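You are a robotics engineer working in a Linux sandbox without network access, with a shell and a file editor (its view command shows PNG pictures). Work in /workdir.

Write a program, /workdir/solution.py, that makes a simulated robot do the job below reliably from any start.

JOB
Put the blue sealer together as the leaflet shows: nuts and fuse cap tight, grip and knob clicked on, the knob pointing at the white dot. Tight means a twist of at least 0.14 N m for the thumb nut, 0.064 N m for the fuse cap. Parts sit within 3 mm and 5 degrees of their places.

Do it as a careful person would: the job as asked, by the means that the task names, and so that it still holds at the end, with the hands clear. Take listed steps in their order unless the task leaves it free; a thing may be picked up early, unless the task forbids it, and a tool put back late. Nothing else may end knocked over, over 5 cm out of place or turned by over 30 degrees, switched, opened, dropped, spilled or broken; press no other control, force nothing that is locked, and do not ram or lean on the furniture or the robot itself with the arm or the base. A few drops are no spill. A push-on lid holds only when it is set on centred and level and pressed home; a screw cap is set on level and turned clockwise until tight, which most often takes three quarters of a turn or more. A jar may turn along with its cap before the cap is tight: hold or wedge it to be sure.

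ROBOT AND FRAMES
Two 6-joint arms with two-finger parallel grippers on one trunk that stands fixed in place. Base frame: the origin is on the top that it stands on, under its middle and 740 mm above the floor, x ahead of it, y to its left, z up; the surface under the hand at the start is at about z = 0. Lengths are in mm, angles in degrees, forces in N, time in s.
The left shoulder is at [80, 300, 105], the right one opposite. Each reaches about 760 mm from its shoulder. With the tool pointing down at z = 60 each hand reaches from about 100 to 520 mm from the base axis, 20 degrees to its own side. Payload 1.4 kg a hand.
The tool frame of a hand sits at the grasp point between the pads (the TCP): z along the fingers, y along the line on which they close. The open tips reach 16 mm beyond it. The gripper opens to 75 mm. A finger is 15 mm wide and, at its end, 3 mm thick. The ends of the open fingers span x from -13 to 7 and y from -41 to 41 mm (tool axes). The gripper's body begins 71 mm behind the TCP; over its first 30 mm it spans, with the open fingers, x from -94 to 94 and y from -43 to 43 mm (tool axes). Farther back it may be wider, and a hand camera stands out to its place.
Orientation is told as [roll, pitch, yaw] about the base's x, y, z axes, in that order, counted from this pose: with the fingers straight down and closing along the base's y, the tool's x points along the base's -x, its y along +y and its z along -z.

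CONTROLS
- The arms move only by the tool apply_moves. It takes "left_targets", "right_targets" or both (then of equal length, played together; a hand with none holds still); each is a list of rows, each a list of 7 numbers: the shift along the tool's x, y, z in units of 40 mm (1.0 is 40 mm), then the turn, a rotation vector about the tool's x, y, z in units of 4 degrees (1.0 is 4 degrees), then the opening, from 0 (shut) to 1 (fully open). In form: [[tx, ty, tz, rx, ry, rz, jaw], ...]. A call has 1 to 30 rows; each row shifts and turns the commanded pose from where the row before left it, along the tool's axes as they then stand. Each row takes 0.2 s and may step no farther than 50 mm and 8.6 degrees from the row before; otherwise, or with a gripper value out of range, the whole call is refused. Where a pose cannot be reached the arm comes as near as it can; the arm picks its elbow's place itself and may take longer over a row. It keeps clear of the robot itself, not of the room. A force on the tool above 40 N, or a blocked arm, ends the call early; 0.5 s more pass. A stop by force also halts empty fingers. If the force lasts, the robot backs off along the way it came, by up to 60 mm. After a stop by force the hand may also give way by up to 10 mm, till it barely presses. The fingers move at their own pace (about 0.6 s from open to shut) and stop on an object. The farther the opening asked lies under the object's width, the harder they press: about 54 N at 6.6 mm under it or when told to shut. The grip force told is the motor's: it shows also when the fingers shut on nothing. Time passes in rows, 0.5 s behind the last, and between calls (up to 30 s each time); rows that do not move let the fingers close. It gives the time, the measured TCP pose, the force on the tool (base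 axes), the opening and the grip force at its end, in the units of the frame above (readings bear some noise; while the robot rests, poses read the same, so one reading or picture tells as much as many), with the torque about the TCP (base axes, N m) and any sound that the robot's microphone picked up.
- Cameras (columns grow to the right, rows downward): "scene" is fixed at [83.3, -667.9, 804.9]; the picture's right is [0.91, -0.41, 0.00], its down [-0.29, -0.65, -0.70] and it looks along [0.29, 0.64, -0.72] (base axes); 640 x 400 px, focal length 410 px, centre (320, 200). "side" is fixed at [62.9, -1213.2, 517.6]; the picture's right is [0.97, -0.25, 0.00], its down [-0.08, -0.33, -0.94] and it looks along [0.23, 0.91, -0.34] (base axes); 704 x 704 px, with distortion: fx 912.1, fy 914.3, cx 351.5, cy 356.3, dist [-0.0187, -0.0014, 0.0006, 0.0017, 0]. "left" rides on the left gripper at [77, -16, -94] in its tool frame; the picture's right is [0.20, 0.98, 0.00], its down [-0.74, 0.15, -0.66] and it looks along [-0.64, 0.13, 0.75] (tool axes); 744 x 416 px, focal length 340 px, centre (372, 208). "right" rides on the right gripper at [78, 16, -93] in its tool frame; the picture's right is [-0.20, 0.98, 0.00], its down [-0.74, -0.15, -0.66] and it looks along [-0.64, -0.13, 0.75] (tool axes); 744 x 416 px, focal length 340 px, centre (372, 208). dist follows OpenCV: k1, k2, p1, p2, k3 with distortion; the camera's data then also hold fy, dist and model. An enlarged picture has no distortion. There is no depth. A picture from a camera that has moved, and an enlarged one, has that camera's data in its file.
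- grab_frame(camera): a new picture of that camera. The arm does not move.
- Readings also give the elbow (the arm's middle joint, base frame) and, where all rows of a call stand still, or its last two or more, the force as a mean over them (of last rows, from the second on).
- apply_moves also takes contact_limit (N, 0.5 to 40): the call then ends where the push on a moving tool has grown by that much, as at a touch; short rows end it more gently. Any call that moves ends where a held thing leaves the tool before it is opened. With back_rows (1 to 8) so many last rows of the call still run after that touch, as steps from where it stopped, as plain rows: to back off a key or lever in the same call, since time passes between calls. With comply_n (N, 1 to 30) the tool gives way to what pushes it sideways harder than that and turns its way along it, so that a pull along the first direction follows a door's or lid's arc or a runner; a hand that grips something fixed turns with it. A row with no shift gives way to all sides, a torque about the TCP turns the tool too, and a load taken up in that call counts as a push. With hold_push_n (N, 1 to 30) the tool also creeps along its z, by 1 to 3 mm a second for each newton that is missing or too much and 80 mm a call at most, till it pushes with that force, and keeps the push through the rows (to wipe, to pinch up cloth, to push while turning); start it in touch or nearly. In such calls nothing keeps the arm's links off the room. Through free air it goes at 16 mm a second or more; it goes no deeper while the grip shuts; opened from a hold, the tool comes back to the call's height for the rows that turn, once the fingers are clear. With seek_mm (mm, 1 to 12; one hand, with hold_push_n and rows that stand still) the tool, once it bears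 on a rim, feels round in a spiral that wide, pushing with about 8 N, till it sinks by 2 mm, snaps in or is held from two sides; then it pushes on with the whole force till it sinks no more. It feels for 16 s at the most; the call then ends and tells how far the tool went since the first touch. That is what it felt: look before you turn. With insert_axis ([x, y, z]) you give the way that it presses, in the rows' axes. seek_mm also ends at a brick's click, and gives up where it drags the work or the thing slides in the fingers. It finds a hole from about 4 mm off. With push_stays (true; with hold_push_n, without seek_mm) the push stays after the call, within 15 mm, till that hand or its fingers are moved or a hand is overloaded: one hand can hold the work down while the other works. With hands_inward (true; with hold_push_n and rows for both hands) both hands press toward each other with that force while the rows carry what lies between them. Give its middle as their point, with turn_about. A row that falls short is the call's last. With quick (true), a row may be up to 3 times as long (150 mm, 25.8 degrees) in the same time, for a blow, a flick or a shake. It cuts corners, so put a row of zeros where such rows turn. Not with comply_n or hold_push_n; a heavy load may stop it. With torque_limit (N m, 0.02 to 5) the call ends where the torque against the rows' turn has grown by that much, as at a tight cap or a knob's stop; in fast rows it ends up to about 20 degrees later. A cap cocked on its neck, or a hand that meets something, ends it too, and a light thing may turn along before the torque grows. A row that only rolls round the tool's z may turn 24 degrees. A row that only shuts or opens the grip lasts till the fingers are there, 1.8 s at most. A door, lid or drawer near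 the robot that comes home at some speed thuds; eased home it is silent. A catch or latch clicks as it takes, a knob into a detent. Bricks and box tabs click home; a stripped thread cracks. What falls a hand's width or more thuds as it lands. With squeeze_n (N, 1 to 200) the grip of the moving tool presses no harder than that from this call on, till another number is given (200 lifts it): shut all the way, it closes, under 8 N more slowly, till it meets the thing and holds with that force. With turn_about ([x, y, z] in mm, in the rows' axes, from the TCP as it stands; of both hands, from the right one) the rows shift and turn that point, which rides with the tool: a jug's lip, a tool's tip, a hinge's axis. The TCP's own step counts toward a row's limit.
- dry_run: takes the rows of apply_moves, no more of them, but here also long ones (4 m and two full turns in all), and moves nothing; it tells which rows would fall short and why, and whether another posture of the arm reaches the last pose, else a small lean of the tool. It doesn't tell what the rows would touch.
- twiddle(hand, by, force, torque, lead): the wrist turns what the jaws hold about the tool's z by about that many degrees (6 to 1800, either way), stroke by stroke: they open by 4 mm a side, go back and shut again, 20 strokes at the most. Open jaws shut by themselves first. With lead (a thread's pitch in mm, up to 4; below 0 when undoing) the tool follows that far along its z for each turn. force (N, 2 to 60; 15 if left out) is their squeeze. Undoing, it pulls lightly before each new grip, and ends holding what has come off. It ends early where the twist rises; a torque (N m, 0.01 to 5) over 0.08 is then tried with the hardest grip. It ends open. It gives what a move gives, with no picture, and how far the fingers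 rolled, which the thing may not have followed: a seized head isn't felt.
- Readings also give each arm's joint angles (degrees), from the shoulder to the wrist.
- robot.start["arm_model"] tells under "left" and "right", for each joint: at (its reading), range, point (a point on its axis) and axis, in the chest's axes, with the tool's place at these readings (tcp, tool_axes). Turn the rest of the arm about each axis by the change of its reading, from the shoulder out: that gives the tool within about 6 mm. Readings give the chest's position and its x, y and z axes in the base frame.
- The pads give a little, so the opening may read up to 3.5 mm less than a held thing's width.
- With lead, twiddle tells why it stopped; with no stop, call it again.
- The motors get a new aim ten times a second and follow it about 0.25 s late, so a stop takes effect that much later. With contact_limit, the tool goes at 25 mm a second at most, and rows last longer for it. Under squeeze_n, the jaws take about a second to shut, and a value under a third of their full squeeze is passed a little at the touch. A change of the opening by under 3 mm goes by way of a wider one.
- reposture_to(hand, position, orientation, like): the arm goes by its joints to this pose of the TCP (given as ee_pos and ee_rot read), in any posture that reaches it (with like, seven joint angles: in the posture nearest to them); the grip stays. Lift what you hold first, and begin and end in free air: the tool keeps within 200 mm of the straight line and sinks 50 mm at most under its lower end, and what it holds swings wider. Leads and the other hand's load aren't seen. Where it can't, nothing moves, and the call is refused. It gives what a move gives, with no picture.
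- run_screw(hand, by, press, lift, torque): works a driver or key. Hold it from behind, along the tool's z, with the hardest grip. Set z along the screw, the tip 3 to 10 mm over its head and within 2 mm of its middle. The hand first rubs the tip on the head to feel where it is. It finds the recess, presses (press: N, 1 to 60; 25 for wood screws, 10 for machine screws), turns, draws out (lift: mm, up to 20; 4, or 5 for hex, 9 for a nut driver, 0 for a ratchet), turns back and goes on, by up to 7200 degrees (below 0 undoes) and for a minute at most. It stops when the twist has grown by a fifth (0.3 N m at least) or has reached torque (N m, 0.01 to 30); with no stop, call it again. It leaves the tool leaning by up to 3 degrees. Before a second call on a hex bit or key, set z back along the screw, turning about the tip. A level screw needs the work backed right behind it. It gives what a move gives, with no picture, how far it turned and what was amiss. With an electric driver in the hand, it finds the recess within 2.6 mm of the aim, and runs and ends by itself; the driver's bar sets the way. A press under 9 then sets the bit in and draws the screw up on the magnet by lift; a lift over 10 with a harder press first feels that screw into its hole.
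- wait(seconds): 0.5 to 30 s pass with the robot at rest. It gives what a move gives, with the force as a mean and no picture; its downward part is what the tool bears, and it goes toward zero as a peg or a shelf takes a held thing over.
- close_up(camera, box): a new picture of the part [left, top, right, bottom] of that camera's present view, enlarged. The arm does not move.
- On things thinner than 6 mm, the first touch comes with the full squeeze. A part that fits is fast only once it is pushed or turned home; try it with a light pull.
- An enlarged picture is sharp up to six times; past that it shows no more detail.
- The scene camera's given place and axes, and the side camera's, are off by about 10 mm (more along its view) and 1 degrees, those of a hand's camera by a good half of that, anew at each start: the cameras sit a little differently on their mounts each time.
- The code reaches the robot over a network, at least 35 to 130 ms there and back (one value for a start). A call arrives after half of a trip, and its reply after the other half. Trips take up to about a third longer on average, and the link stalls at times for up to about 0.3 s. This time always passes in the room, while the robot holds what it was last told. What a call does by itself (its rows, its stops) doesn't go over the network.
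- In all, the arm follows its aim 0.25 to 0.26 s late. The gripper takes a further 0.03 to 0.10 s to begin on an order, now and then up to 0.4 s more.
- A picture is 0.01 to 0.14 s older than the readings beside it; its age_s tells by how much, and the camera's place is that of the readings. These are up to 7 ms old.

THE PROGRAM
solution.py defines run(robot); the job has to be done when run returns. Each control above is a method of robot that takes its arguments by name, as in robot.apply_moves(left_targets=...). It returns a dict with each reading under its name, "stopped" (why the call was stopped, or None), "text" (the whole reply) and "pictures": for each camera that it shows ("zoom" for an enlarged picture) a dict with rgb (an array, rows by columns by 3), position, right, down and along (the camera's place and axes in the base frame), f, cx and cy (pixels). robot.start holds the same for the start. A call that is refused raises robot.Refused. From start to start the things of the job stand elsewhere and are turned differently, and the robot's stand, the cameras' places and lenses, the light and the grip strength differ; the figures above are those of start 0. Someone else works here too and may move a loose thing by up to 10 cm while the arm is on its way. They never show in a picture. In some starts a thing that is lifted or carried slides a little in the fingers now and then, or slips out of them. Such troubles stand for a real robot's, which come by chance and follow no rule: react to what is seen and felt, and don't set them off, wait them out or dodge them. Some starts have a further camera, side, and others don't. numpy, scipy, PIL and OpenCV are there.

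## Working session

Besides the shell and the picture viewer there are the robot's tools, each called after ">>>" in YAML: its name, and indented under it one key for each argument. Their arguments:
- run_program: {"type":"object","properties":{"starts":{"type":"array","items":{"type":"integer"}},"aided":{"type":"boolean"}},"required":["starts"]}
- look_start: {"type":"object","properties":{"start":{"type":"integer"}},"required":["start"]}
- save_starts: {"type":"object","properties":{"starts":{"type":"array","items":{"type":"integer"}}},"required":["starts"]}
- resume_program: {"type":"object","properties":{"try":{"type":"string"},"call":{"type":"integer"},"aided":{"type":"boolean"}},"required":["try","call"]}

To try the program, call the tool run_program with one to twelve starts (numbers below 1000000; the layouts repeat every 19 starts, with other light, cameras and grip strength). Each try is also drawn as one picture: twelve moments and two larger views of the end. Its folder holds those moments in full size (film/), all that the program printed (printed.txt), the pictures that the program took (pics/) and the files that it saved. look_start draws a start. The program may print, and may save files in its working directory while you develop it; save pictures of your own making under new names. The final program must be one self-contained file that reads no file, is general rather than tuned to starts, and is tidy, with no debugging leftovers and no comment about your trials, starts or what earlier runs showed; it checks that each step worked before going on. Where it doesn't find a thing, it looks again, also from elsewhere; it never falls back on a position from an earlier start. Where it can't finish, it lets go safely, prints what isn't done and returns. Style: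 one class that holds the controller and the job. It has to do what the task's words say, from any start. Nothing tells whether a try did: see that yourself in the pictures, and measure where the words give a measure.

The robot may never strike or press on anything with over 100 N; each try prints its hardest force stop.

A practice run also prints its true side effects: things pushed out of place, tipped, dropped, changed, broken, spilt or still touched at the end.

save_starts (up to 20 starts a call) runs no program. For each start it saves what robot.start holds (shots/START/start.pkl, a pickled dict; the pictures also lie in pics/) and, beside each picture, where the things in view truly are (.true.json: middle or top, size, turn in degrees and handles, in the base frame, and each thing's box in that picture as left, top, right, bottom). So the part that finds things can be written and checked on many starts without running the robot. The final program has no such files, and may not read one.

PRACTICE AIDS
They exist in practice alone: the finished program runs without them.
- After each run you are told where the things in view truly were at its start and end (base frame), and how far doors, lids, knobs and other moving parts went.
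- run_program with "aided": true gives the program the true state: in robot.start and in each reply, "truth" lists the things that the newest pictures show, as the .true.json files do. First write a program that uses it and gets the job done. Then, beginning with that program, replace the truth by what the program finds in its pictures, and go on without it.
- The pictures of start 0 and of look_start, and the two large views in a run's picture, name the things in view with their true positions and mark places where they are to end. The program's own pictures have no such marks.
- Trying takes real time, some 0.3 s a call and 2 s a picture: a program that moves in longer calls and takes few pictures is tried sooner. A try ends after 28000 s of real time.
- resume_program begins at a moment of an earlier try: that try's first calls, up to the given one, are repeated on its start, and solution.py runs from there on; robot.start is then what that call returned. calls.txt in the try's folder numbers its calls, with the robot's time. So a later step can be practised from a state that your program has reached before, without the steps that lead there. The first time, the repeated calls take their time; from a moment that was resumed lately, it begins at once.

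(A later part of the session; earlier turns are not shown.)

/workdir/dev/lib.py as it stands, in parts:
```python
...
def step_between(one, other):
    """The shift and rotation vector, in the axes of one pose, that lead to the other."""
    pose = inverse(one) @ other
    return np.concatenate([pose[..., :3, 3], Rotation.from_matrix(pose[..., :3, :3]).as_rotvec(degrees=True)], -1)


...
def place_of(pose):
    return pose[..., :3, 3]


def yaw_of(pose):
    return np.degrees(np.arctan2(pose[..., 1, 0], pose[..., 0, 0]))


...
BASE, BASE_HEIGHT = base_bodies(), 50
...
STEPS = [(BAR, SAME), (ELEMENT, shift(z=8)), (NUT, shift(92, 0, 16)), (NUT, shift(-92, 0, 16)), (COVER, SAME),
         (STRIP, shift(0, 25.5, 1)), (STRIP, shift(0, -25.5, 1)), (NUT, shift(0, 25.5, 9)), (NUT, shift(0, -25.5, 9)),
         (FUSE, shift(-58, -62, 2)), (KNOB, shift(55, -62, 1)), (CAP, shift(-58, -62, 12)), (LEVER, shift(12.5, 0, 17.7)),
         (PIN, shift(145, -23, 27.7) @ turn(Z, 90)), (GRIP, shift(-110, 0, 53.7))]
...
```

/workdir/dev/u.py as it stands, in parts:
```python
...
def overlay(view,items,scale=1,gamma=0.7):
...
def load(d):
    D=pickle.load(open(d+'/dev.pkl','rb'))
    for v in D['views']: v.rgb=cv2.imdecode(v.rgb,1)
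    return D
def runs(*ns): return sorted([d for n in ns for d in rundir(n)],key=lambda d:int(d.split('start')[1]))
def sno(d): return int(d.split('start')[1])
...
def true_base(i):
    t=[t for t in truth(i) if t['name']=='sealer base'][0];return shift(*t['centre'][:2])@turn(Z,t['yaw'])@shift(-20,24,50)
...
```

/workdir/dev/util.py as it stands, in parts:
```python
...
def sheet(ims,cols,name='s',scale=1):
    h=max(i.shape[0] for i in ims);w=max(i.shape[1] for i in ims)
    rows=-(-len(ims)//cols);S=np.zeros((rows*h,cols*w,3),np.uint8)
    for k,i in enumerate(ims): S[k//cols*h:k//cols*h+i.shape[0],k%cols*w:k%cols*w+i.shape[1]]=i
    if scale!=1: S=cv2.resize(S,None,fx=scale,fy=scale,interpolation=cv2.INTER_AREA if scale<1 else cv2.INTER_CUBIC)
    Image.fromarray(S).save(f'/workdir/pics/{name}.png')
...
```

>>> run_program:
  starts: [5,8,10,15,17,12,16,2]

```text
start 5: the program ran to its end; ended at 203 s after 84 calls; force stops 0; side effects: none; picture: runs/011_start5/film.png
truly, at the start (base frame, mm): sealer base middle [409.0, 231.0, 45.0], turned -90.0 degrees; insulating bar middle [60.0, 463.0, 7.0], turned -107.0 degrees; heating element middle [392.0, 503.0, 18.0], turned -93.0 degrees; strip cover middle [574.0, 512.0, 8.0], turned 54.0 degrees; clamp strip middle [403.0, -23.0, 4.0], turned -89.0 degrees; clamp strip middle [553.0, -106.0, 4.0], turned 29.0 degrees; pressure arm middle [220.0, 190.0, 23.0], turned -91.0 degrees; hinge pin middle [143.0, 248.0, 7.0], turned 125.0 degrees; thumb nut middle [284.0, 72.0, 9.0], turned 107.0 degrees; thumb nut middle [293.0, -29.0, 9.0], turned 70.0 degrees; thumb nut middle [327.0, 49.0, 9.0], turned -178.0 degrees; thumb nut middle [267.0, 122.0, 9.0], turned -127.0 degrees;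 fuse cap middle [173.0, -74.0, 11.0], turned 77.0 degrees; timer knob middle [381.0, -129.0, 9.0], turned -2.0 degrees; palm grip middle [228.0, -15.0, 13.0], turned -63.0 degrees; black divider middle [393.0, -267.0, 20.0], turned -90.0 degrees
truly, at the end (base frame, mm): sealer base middle [409.0, 231.0, 45.0], turned -90.0 degrees; insulating bar middle [60.0, 463.0, 7.0], turned -107.0 degrees; heating element middle [392.0, 503.0, 18.0], turned -93.0 degrees; strip cover middle [574.0, 512.0, 8.0], turned 54.0 degrees; clamp strip middle [403.0, -23.0, 4.0], turned -89.0 degrees; clamp strip middle [553.0, -106.0, 4.0], turned 29.0 degrees; pressure arm middle [220.0, 190.0, 23.0], turned -91.0 degrees; hinge pin middle [143.0, 248.0, 7.0], turned 125.0 degrees; thumb nut middle [284.0, 72.0, 9.0], turned 107.0 degrees; thumb nut middle [293.0, -29.0, 9.0], turned 70.0 degrees; thumb nut middle [327.0, 49.0, 9.0], turned -178.0 degrees; thumb nut middle [267.0, 122.0, 9.0], turned -127.0 degrees; fuse cap middle [173.0, -74.0, 11.0], turned 77.0 degrees; timer knob middle [381.0, -129.0, 9.0], turned -2.0 degrees; palm grip middle [228.0, -15.0, 13.0], turned -63.0 degrees; cream divider middle [273.0, -267.0, 20.0], turned -90.0 degrees
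20 ['bar 0.78', 'element 0.76', 'nut 0.97', 'nut 0.97', 'cover 0.68', 'nut 0.92', 'fuse 0.58', 'arm 0.63', 'pin 0.80', 'strip 0.56', 'strip 0.62', 'nut 0.96', 'knob 0.77', 'cap 0.74', 'grip 0.98']
sim 203 cpu 69 real 337 {'apply_moves': 147, 'grab_frame': 27, 'close_up': 18} calls 84

start 8: the program ran to its end; ended at 265 s after 109 calls; force stops 0; side effects: none; picture: runs/011_start8/film.png
truly, at the start (base frame, mm): sealer base middle [404.0, 235.0, 45.0], turned -93.0 degrees; insulating bar middle [150.0, 476.0, 7.0], turned 59.0 degrees; heating element middle [405.0, 511.0, 18.0], turned -89.0 degrees; strip cover middle [524.0, 559.0, 8.0], turned 116.0 degrees; clamp strip middle [168.0, 113.0, 4.0], turned 74.0 degrees; clamp strip middle [560.0, -91.0, 4.0], turned -131.0 degrees; fuse middle [339.0, 570.0, 24.0], turned 91.0 degrees; pressure arm middle [244.0, 340.0, 23.0], turned 97.0 degrees; hinge pin middle [325.0, 450.0, 16.0], turned 2.0 degrees; thumb nut middle [289.0, 136.0, 9.0], turned -133.0 degrees; thumb nut middle [348.0, -85.0, 9.0], turned 83.0 degrees; thumb nut middle [278.0, -1.0, 9.0], turned 155.0 degrees; thumb nut middle [434.0, -37.0, 9.0], turned -32.0 degrees; fuse cap middle [304.0, -119.0, 11.0], turned -163.0 degrees; timer knob middle [400.0, -132.0, 9.0], turned 110.0 degrees; palm grip middle [165.0, -15.0, 13.0], turned -175.0 degrees
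truly, at the end (base frame, mm): sealer base middle [404.0, 235.0, 45.0], turned -93.0 degrees; insulating bar middle [150.0, 476.0, 7.0], turned 59.0 degrees; heating element middle [405.0, 511.0, 18.0], turned -89.0 degrees; strip cover middle [524.0, 559.0, 8.0], turned 116.0 degrees; clamp strip middle [168.0, 113.0, 4.0], turned 74.0 degrees; clamp strip middle [560.0, -91.0, 4.0], turned -131.0 degrees; fuse middle [339.0, 570.0, 24.0], turned 91.0 degrees; pressure arm middle [244.0, 340.0, 23.0], turned 97.0 degrees; hinge pin middle [325.0, 450.0, 16.0], turned 2.0 degrees; thumb nut middle [289.0, 136.0, 9.0], turned -133.0 degrees; thumb nut middle [348.0, -85.0, 9.0], turned 83.0 degrees; thumb nut middle [278.0, -1.0, 9.0], turned 155.0 degrees; thumb nut middle [434.0, -37.0, 9.0], turned -32.0 degrees; fuse cap middle [304.0, -119.0, 11.0], turned -163.0 degrees; timer knob middle [400.0, -132.0, 9.0], turned 110.0 degrees; palm grip middle [165.0, -15.0, 13.0], turned -175.0 degrees
32 ['bar 0.82', 'element 0.86', 'strip cover MISSING', 'strip 0.85', 'nut 0.91', 'fuse 0.22', 'arm 0.68', 'pin 0.00', 'nut 0.91', 'nut 0.86', 'strip cover MISSING', 'strip 0.92', 'nut 0.91', 'knob 0.76', 'cap 0.69', 'grip 0.98']
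sim 265 cpu 100 real 452 {'apply_moves': 208, 'grab_frame': 42, 'close_up': 16} calls 109

start 10: the program ran to its end; ended at 216 s after 89 calls; force stops 0; side effects: none; picture: runs/011_start10/film.png
truly, at the start (base frame, mm): sealer base middle [386.0, 220.0, 45.0], turned -88.0 degrees; insulating bar middle [170.0, 451.0, 7.0], turned -100.0 degrees; heating element middle [372.0, 503.0, 18.0], turned -91.0 degrees; strip cover middle [617.0, 476.0, 8.0], turned 165.0 degrees; clamp strip middle [390.0, -28.0, 4.0], turned -91.0 degrees; clamp strip middle [462.0, -57.0, 4.0], turned -81.0 degrees; fuse middle [308.0, 564.0, 24.0], turned 89.0 degrees; pressure arm middle [192.0, 219.0, 23.0], turned -93.0 degrees; hinge pin middle [455.0, 436.0, 7.0], turned 106.0 degrees; thumb nut middle [289.0, 148.0, 9.0], turned -8.0 degrees; thumb nut middle [287.0, 77.0, 9.0], turned -93.0 degrees; thumb nut middle [311.0, 33.0, 9.0], turned 88.0 degrees; thumb nut middle [333.0, -8.0, 9.0], turned 70.0 degrees; fuse cap middle [248.0, -18.0, 11.0], turned 117.0 degrees; timer knob middle [345.0, -72.0, 9.0], turned 168.0 degrees; palm grip middle [112.0, -2.0, 13.0], turned 140.0 degrees
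truly, at the end (base frame, mm): sealer base middle [386.0, 220.0, 45.0], turned -88.0 degrees; insulating bar middle [170.0, 451.0, 7.0], turned -100.0 degrees; heating element middle [372.0, 503.0, 18.0], turned -91.0 degrees; strip cover middle [617.0, 476.0, 8.0], turned 165.0 degrees; clamp strip middle [390.0, -28.0, 4.0], turned -91.0 degrees; clamp strip middle [462.0, -57.0, 4.0], turned -81.0 degrees; fuse middle [308.0, 564.0, 24.0], turned 89.0 degrees; pressure arm middle [192.0, 219.0, 23.0], turned -93.0 degrees; hinge pin middle [455.0, 436.0, 7.0], turned 106.0 degrees; thumb nut middle [289.0, 148.0, 9.0], turned -8.0 degrees; thumb nut middle [287.0, 77.0, 9.0], turned -93.0 degrees; thumb nut middle [311.0, 33.0, 9.0], turned 88.0 degrees; thumb nut middle [333.0, -8.0, 9.0], turned 70.0 degrees; fuse cap middle [248.0, -18.0, 11.0], turned 117.0 degrees; timer knob middle [345.0, -72.0, 9.0], turned 168.0 degrees; palm grip middle [112.0, -2.0, 13.0], turned 140.0 degrees
23 ['bar 0.75', 'element 0.62', 'nut 0.78', 'nut 0.91', 'cover 0.61', 'nut 0.86', 'fuse 0.17', 'arm 0.57', 'pin 0.79', 'strip 0.85', 'strip 0.68', 'nut 0.88', 'knob 0.71', 'cap 0.75', 'grip 0.70']
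sim 216 cpu 76 real 369 {'apply_moves': 162, 'grab_frame': 31, 'close_up': 20} calls 89

start 15: the program ran to its end; ended at 196 s after 82 calls; force stops 0; side effects: none; picture: runs/011_start15/film.png
truly, at the start (base frame, mm): sealer base middle [408.0, 214.0, 45.0], turned -88.0 degrees; insulating bar middle [128.0, 473.0, 7.0], turned -93.0 degrees; heating element middle [406.0, 501.0, 18.0], turned -98.0 degrees; strip cover middle [529.0, 553.0, 8.0], turned 51.0 degrees; clamp strip middle [422.0, -31.0, 4.0], turned -94.0 degrees; clamp strip middle [582.0, -61.0, 4.0], turned 68.0 degrees; fuse middle [349.0, 569.0, 24.0], turned 82.0 degrees; pressure arm middle [234.0, 262.0, 23.0], turned -82.0 degrees; hinge pin middle [304.0, 614.0, 7.0], turned -65.0 degrees; thumb nut middle [276.0, 69.0, 9.0], turned 135.0 degrees; thumb nut middle [250.0, 12.0, 9.0], turned 118.0 degrees; thumb nut middle [315.0, 15.0, 9.0], turned 89.0 degrees; thumb nut middle [289.0, -48.0, 9.0], turned 76.0 degrees; fuse cap middle [348.0, -116.0, 11.0], turned 113.0 degrees; timer knob middle [370.0, -64.0, 9.0], turned -112.0 degrees; palm grip middle [210.0, -83.0, 13.0], turned 83.0 degrees
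truly, at the end (base frame, mm): sealer base middle [408.0, 214.0, 45.0], turned -88.0 degrees; insulating bar middle [128.0, 473.0, 7.0], turned -93.0 degrees; heating element middle [406.0, 501.0, 18.0], turned -98.0 degrees; strip cover middle [529.0, 553.0, 8.0], turned 51.0 degrees; clamp strip middle [422.0, -31.0, 4.0], turned -94.0 degrees; clamp strip middle [582.0, -61.0, 4.0], turned 68.0 degrees; fuse middle [349.0, 569.0, 24.0], turned 82.0 degrees; pressure arm middle [234.0, 262.0, 23.0], turned -82.0 degrees; hinge pin middle [304.0, 614.0, 7.0], turned -65.0 degrees; thumb nut middle [276.0, 69.0, 9.0], turned 135.0 degrees; thumb nut middle [250.0, 12.0, 9.0], turned 118.0 degrees; thumb nut middle [315.0, 15.0, 9.0], turned 89.0 degrees; thumb nut middle [289.0, -48.0, 9.0], turned 76.0 degrees; fuse cap middle [348.0, -116.0, 11.0], turned 113.0 degrees; timer knob middle [370.0, -64.0, 9.0], turned -112.0 degrees; palm grip middle [210.0, -83.0, 13.0], turned 83.0 degrees
19 ['bar 0.86', 'element 0.71', 'cover 0.61', 'nut 0.87', 'fuse 0.29', 'arm 0.80', 'pin 0.59', 'nut 0.86', 'nut 0.86', 'strip 0.64', 'strip 0.73', 'nut 0.87', 'knob 0.71', 'cap 0.59', 'grip 0.45']
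sim 196 cpu 69 real 334 {'apply_moves': 142, 'grab_frame': 26, 'close_up': 19} calls 82

start 17: the program ran to its end; ended at 207 s after 94 calls; force stops 0; side effects: none; picture: runs/011_start17/film.png
truly, at the start (base frame, mm): sealer base middle [382.0, 138.0, 45.0], turned -81.0 degrees; insulating bar middle [152.0, 390.0, 7.0], turned 8.0 degrees; heating element middle [360.0, 411.0, 18.0], turned -93.0 degrees; strip cover middle [490.0, 433.0, 8.0], turned 54.0 degrees; clamp strip middle [400.0, -133.0, 4.0], turned -88.0 degrees; clamp strip middle [513.0, -167.0, 4.0], turned -171.0 degrees; fuse middle [298.0, 474.0, 24.0], turned 87.0 degrees; pressure arm middle [169.0, 192.0, 23.0], turned 78.0 degrees; hinge pin middle [214.0, 400.0, 21.0], turned 98.0 degrees; thumb nut middle [265.0, 56.0, 9.0], turned 71.0 degrees; thumb nut middle [229.0, -85.0, 9.0], turned -21.0 degrees; thumb nut middle [230.0, -31.0, 9.0], turned -26.0 degrees; thumb nut middle [458.0, -109.0, 9.0], turned -124.0 degrees; fuse cap middle [323.0, -162.0, 11.0], turned -140.0 degrees; timer knob middle [450.0, -227.0, 9.0], turned 3.0 degrees; palm grip middle [212.0, -182.0, 13.0], turned 28.0 degrees
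truly, at the end (base frame, mm): sealer base middle [382.0, 138.0, 45.0], turned -81.0 degrees; insulating bar middle [152.0, 390.0, 7.0], turned 8.0 degrees; heating element middle [360.0, 411.0, 18.0], turned -93.0 degrees; strip cover middle [490.0, 433.0, 8.0], turned 54.0 degrees; clamp strip middle [400.0, -133.0, 4.0], turned -88.0 degrees; clamp strip middle [513.0, -167.0, 4.0], turned -171.0 degrees; fuse middle [298.0, 474.0, 24.0], turned 87.0 degrees; pressure arm middle [169.0, 192.0, 23.0], turned 78.0 degrees; hinge pin middle [214.0, 400.0, 21.0], turned 98.0 degrees; thumb nut middle [265.0, 56.0, 9.0], turned 71.0 degrees; thumb nut middle [229.0, -85.0, 9.0], turned -21.0 degrees; thumb nut middle [230.0, -31.0, 9.0], turned -26.0 degrees; thumb nut middle [458.0, -109.0, 9.0], turned -124.0 degrees; fuse cap middle [323.0, -162.0, 11.0], turned -140.0 degrees; timer knob middle [450.0, -227.0, 9.0], turned 3.0 degrees; palm grip middle [212.0, -182.0, 13.0], turned 28.0 degrees
25 ['bar 0.69', 'element 0.80', 'cover 0.93', 'nut 0.85', 'fuse 0.38', 'arm 0.68', 'nut 0.87', 'nut 0.85', 'strip 0.54', 'strip 0.75', 'nut 0.87', 'knob 0.76', 'cap 0.89', 'pin 0.31', 'grip 0.98']
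sim 207 cpu 82 real 362 {'apply_moves': 149, 'grab_frame': 32, 'close_up': 21} calls 94

start 12: the program ran to its end; ended at 49 s after 28 calls; force stops 0; side effects: none; picture: runs/011_start12/film.png
truly, at the start (base frame, mm): sealer base middle [399.0, 227.0, 45.0], turned -92.0 degrees; insulating bar middle [55.0, 449.0, 7.0], turned -111.0 degrees; heating element middle [362.0, 506.0, 18.0], turned -78.0 degrees; strip cover middle [443.0, 500.0, 8.0], turned -91.0 degrees; clamp strip middle [416.0, -139.0, 4.0], turned -177.0 degrees; clamp strip middle [437.0, -24.0, 4.0], turned 77.0 degrees; fuse middle [286.0, 551.0, 24.0], turned 102.0 degrees; pressure arm middle [152.0, 269.0, 23.0], turned 91.0 degrees; hinge pin middle [190.0, 505.0, 7.0], turned 42.0 degrees; thumb nut middle [253.0, 116.0, 9.0], turned 81.0 degrees; thumb nut middle [201.0, 41.0, 9.0], turned 96.0 degrees; thumb nut middle [372.0, 37.0, 9.0], turned 114.0 degrees; thumb nut middle [277.0, -8.0, 9.0], turned -178.0 degrees; fuse cap middle [240.0, -50.0, 11.0], turned 47.0 degrees; timer knob middle [312.0, -57.0, 9.0], turned -39.0 degrees; palm grip middle [128.0, 20.0, 13.0], turned -77.0 degrees
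truly, at the end (base frame, mm): sealer base middle [399.0, 227.0, 45.0], turned -92.0 degrees; insulating bar middle [55.0, 449.0, 7.0], turned -111.0 degrees; heating element middle [362.0, 506.0, 18.0], turned -78.0 degrees; strip cover middle [443.0, 500.0, 8.0], turned -91.0 degrees; clamp strip middle [416.0, -139.0, 4.0], turned -177.0 degrees; clamp strip middle [437.0, -24.0, 4.0], turned 77.0 degrees; fuse middle [286.0, 551.0, 24.0], turned 102.0 degrees; pressure arm middle [144.0, 357.0, 23.0], turned 91.0 degrees; hinge pin middle [190.0, 505.0, 7.0], turned 42.0 degrees; thumb nut middle [253.0, 116.0, 9.0], turned 81.0 degrees; thumb nut middle [201.0, 41.0, 9.0], turned 96.0 degrees; thumb nut middle [372.0, 37.0, 9.0], turned 114.0 degrees; thumb nut middle [277.0, -8.0, 9.0], turned -178.0 degrees; fuse cap middle [240.0, -50.0, 11.0], turned 47.0 degrees; timer knob middle [312.0, -57.0, 9.0], turned -39.0 degrees; palm grip middle [128.0, 20.0, 13.0], turned -77.0 degrees
Traceback (most recent call last):
  File "solution.py", line 1062, in run
    try: experiment(s)
         ~~~~~~~~~~^^^
  File "solution.py", line 1067, in experiment
    s.calibrate()
    ~~~~~~~~~~~^^
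  File "solution.py", line 875, in calibrate
    joints, _ = self.vantage(hand, top, (180, 400), unlike=tried)
                ~~~~~~~~~~~~^^^^^^^^^^^^^^^^^^^^^^^^^^^^^^^^^^^^^
  File "solution.py", line 782, in vantage
    raise Setback("there is no place to look from")
<run_path>.Setback: there is no place to look from
sim 49 cpu 19 real 79 {'apply_moves': 31, 'grab_frame': 16, 'close_up': 2} calls 28

start 16: the program ran to its end; ended at 18 s after 16 calls; force stops 0; side effects: none; picture: runs/011_start16/film.png
truly, at the start (base frame, mm): sealer base middle [414.0, 314.0, 45.0], turned -90.0 degrees; insulating bar middle [156.0, 517.0, 7.0], turned -51.0 degrees; heating element middle [363.0, 607.0, 18.0], turned -75.0 degrees; strip cover middle [461.0, 566.0, 8.0], turned -91.0 degrees; clamp strip middle [393.0, 75.0, 4.0], turned 79.0 degrees; clamp strip middle [477.0, 84.0, 4.0], turned -84.0 degrees; pressure arm middle [154.0, 250.0, 23.0], turned -93.0 degrees; hinge pin middle [219.0, 651.0, 7.0], turned 171.0 degrees; thumb nut middle [249.0, 226.0, 9.0], turned 101.0 degrees; thumb nut middle [211.0, 133.0, 9.0], turned 119.0 degrees; thumb nut middle [272.0, 146.0, 9.0], turned 85.0 degrees; thumb nut middle [318.0, 152.0, 9.0], turned -114.0 degrees; fuse cap middle [322.0, 60.0, 11.0], turned -146.0 degrees; timer knob middle [317.0, 5.0, 9.0], turned 42.0 degrees; palm grip middle [223.0, 31.0, 13.0], turned 46.0 degrees; black divider middle [393.0, -167.0, 20.0], turned -90.0 degrees
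truly, at the end (base frame, mm): sealer base middle [414.0, 314.0, 45.0], turned -90.0 degrees; insulating bar middle [156.0, 517.0, 7.0], turned -51.0 degrees; heating element middle [363.0, 607.0, 18.0], turned -75.0 degrees; strip cover middle [461.0, 566.0, 8.0], turned -91.0 degrees; clamp strip middle [393.0, 75.0, 4.0], turned 79.0 degrees; clamp strip middle [477.0, 84.0, 4.0], turned -84.0 degrees; pressure arm middle [154.0, 250.0, 23.0], turned -93.0 degrees; hinge pin middle [219.0, 651.0, 7.0], turned 171.0 degrees; thumb nut middle [249.0, 226.0, 9.0], turned 101.0 degrees; thumb nut middle [211.0, 133.0, 9.0], turned 119.0 degrees; thumb nut middle [272.0, 146.0, 9.0], turned 85.0 degrees; thumb nut middle [318.0, 152.0, 9.0], turned -114.0 degrees; fuse cap middle [322.0, 60.0, 11.0], turned -146.0 degrees; timer knob middle [317.0, 5.0, 9.0], turned 42.0 degrees; palm grip middle [223.0, 31.0, 13.0], turned 46.0 degrees; cream divider middle [273.0, -167.0, 20.0], turned -90.0 degrees
Traceback (most recent call last):
  File "solution.py", line 1062, in run
    try: experiment(s)
         ~~~~~~~~~~^^^
  File "solution.py", line 1067, in experiment
    s.calibrate()
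    ~~~~~~~~~~~^^
  File "solution.py", line 875, in calibrate
    joints, _ = self.vantage(hand, top, (180, 400), unlike=tried)
                ~~~~~~~~~~~~^^^^^^^^^^^^^^^^^^^^^^^^^^^^^^^^^^^^^
  File "solution.py", line 782, in vantage
    raise Setback("there is no place to look from")
<run_path>.Setback: there is no place to look from
sim 18 cpu 8 real 31 {'apply_moves': 12, 'grab_frame': 7, 'close_up': 2} calls 16

start 2: the program ran to its end; ended at 207 s after 95 calls; force stops 0; side effects: none; picture: runs/011_start2/film.png
truly, at the start (base frame, mm): sealer base middle [370.0, 42.0, 45.0], turned -97.0 degrees; insulating bar middle [119.0, 36.0, 7.0], turned 68.0 degrees; heating element middle [396.0, 312.0, 18.0], turned -94.0 degrees; strip cover middle [559.0, 311.0, 8.0], turned -13.0 degrees; clamp strip middle [407.0, -263.0, 4.0], turned -91.0 degrees; clamp strip middle [522.0, -276.0, 4.0], turned -21.0 degrees; fuse middle [336.0, 377.0, 24.0], turned 86.0 degrees; pressure arm middle [236.0, 53.0, 23.0], turned -91.0 degrees; hinge pin middle [534.0, 222.0, 8.0], turned -98.0 degrees; thumb nut middle [160.0, -88.0, 9.0], turned 57.0 degrees; thumb nut middle [311.0, -198.0, 9.0], turned -15.0 degrees; thumb nut middle [420.0, -151.0, 9.0], turned -134.0 degrees; thumb nut middle [244.0, -132.0, 9.0], turned 107.0 degrees; fuse cap middle [309.0, -264.0, 11.0], turned 58.0 degrees; timer knob middle [325.0, -317.0, 9.0], turned 101.0 degrees; palm grip middle [252.0, -275.0, 13.0], turned 87.0 degrees
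truly, at the end (base frame, mm): sealer base middle [370.0, 42.0, 45.0], turned -97.0 degrees; insulating bar middle [119.0, 36.0, 7.0], turned 68.0 degrees; heating element middle [396.0, 312.0, 18.0], turned -94.0 degrees; strip cover middle [559.0, 311.0, 8.0], turned -13.0 degrees; clamp strip middle [407.0, -263.0, 4.0], turned -91.0 degrees; clamp strip middle [522.0, -276.0, 4.0], turned -21.0 degrees; pressure arm middle [236.0, 53.0, 23.0], turned -91.0 degrees; hinge pin middle [534.0, 222.0, 8.0], turned -98.0 degrees; thumb nut middle [160.0, -88.0, 9.0], turned 57.0 degrees; thumb nut middle [311.0, -198.0, 9.0], turned -15.0 degrees; thumb nut middle [420.0, -151.0, 9.0], turned -134.0 degrees; thumb nut middle [244.0, -132.0, 9.0], turned 107.0 degrees; fuse cap middle [309.0, -264.0, 11.0], turned 58.0 degrees; timer knob middle [325.0, -317.0, 9.0], turned 101.0 degrees; palm grip middle [252.0, -275.0, 13.0], turned 87.0 degrees; cream divider middle [313.0, -467.0, 20.0], turned -90.0 degrees
26 ['bar 0.86', 'element 0.65', 'cover 0.24', 'fuse 0.45', 'arm 0.67', 'pin 0.55', 'nut 0.89', 'nut 0.89', 'strip 0.91', 'strip 0.60', 'nut 0.80', 'nut 0.89', 'knob 0.75', 'cap 0.80', 'grip 0.60']
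sim 207 cpu 88 real 377 {'apply_moves': 160, 'grab_frame': 36, 'close_up': 21} calls 95
```

```bash
cd /workdir/dev && export OMP_NUM_THREADS=1 && cat > a.py <<'E'
from u import *
ims=[]
for d in runs(11):
    D=load(d);i=sno(d)
    if i in (12,16):
        print(i,place_of(D['base']),yaw_of(D['base']),place_of(true_base(i)),D['offsets'])
        ims+=[overlay(v,[(BASE,D['base'])]) for v in D['views'][-3:]]
    else:
        e=step_between(true_base(i),D['base']);print(i,e,'wall',D['limits'][1,1]-D['base'][1,3],[ (n[0],n[3]) for n in D['notes'] if 0], [np.round(n[4],2) for n in D['notes'] if n[2]=='examined' and n[3]=='pressure arm'])
        s=SimpleNamespace(parts=[SimpleNamespace(kind=k,pose=p) for (k,_),(n,p) in zip(STEPS,D['parts'])])
        from d2 import cmp;print('   ',cmp(s,i))
sheet(ims,3,'s',.6)
E
python a.py
```

```text
2 [-0.39 -0.29  0.    0.    0.   -0.14] wall 380.0 [] [array([0.67, 0.51])]
    ['insulating bar off 6 0 @[117.  42.]', 'heating element off 7 -0 @[403. 315.]', 'strip cover off 5 -0 @[564. 310.]', 'fuse off 6 0 @[342. 376.]', 'pressure arm off 6 -0 @[237.  59.]', 'hinge pin off 8 -2 @[542. 220.]']
5 [0.18 1.78 0.   0.   0.   0.3 ] wall 384.0 [] [array([0.63, 0.45])]
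    []
8 [-0.17  1.96  0.    0.    0.   -0.05] wall 382.0 [] [array([0.68, 0.55])]
    ['strip cover MISSING', 'fuse off 8 0 @[346. 566.]', 'hinge pin off 192 -11 @[257. 271.]']
10 [-1.05  1.87  0.    0.    0.   -0.03] wall 396.0 [] [array([0.57, 0.51])]
    ['insulating bar off 10 1 @[166. 460.]', 'heating element off 8 0 @[373. 511.]', 'fuse off 5 0 @[303. 564.]']
12 [ 13.82 290.14  50.  ] 87.00191372422132 [423.68 246.15  50.  ] {'left': array([  2.14,   1.08,  10.62,  31.59, -59.6 , -40.16]), 'right': array([-0., -0., -0.,  0.,  0., -0.])}
15 [0.3  0.8  0.   0.   0.   0.33] wall 402.0 [] [array([0.8 , 0.61])]
    ['fuse off 8 0 @[356. 565.]']
16 [ 59.43 262.26  50.  ] 85.01730778112213 [438. 334.  50.] {'left': array([-0.31,  0.49, -0.16,  2.88,  1.48, -0.34]), 'right': array([ 0., -0., -0.,  0., -0., -0.])}
17 [2.47 1.97 0.   0.   0.   0.07] wall 374.0 [] [array([0.52, 0.68])]
    ['fuse off 9 0 @[305. 480.]', 'hinge pin off 722 71 @[ 323. -314.]']
```

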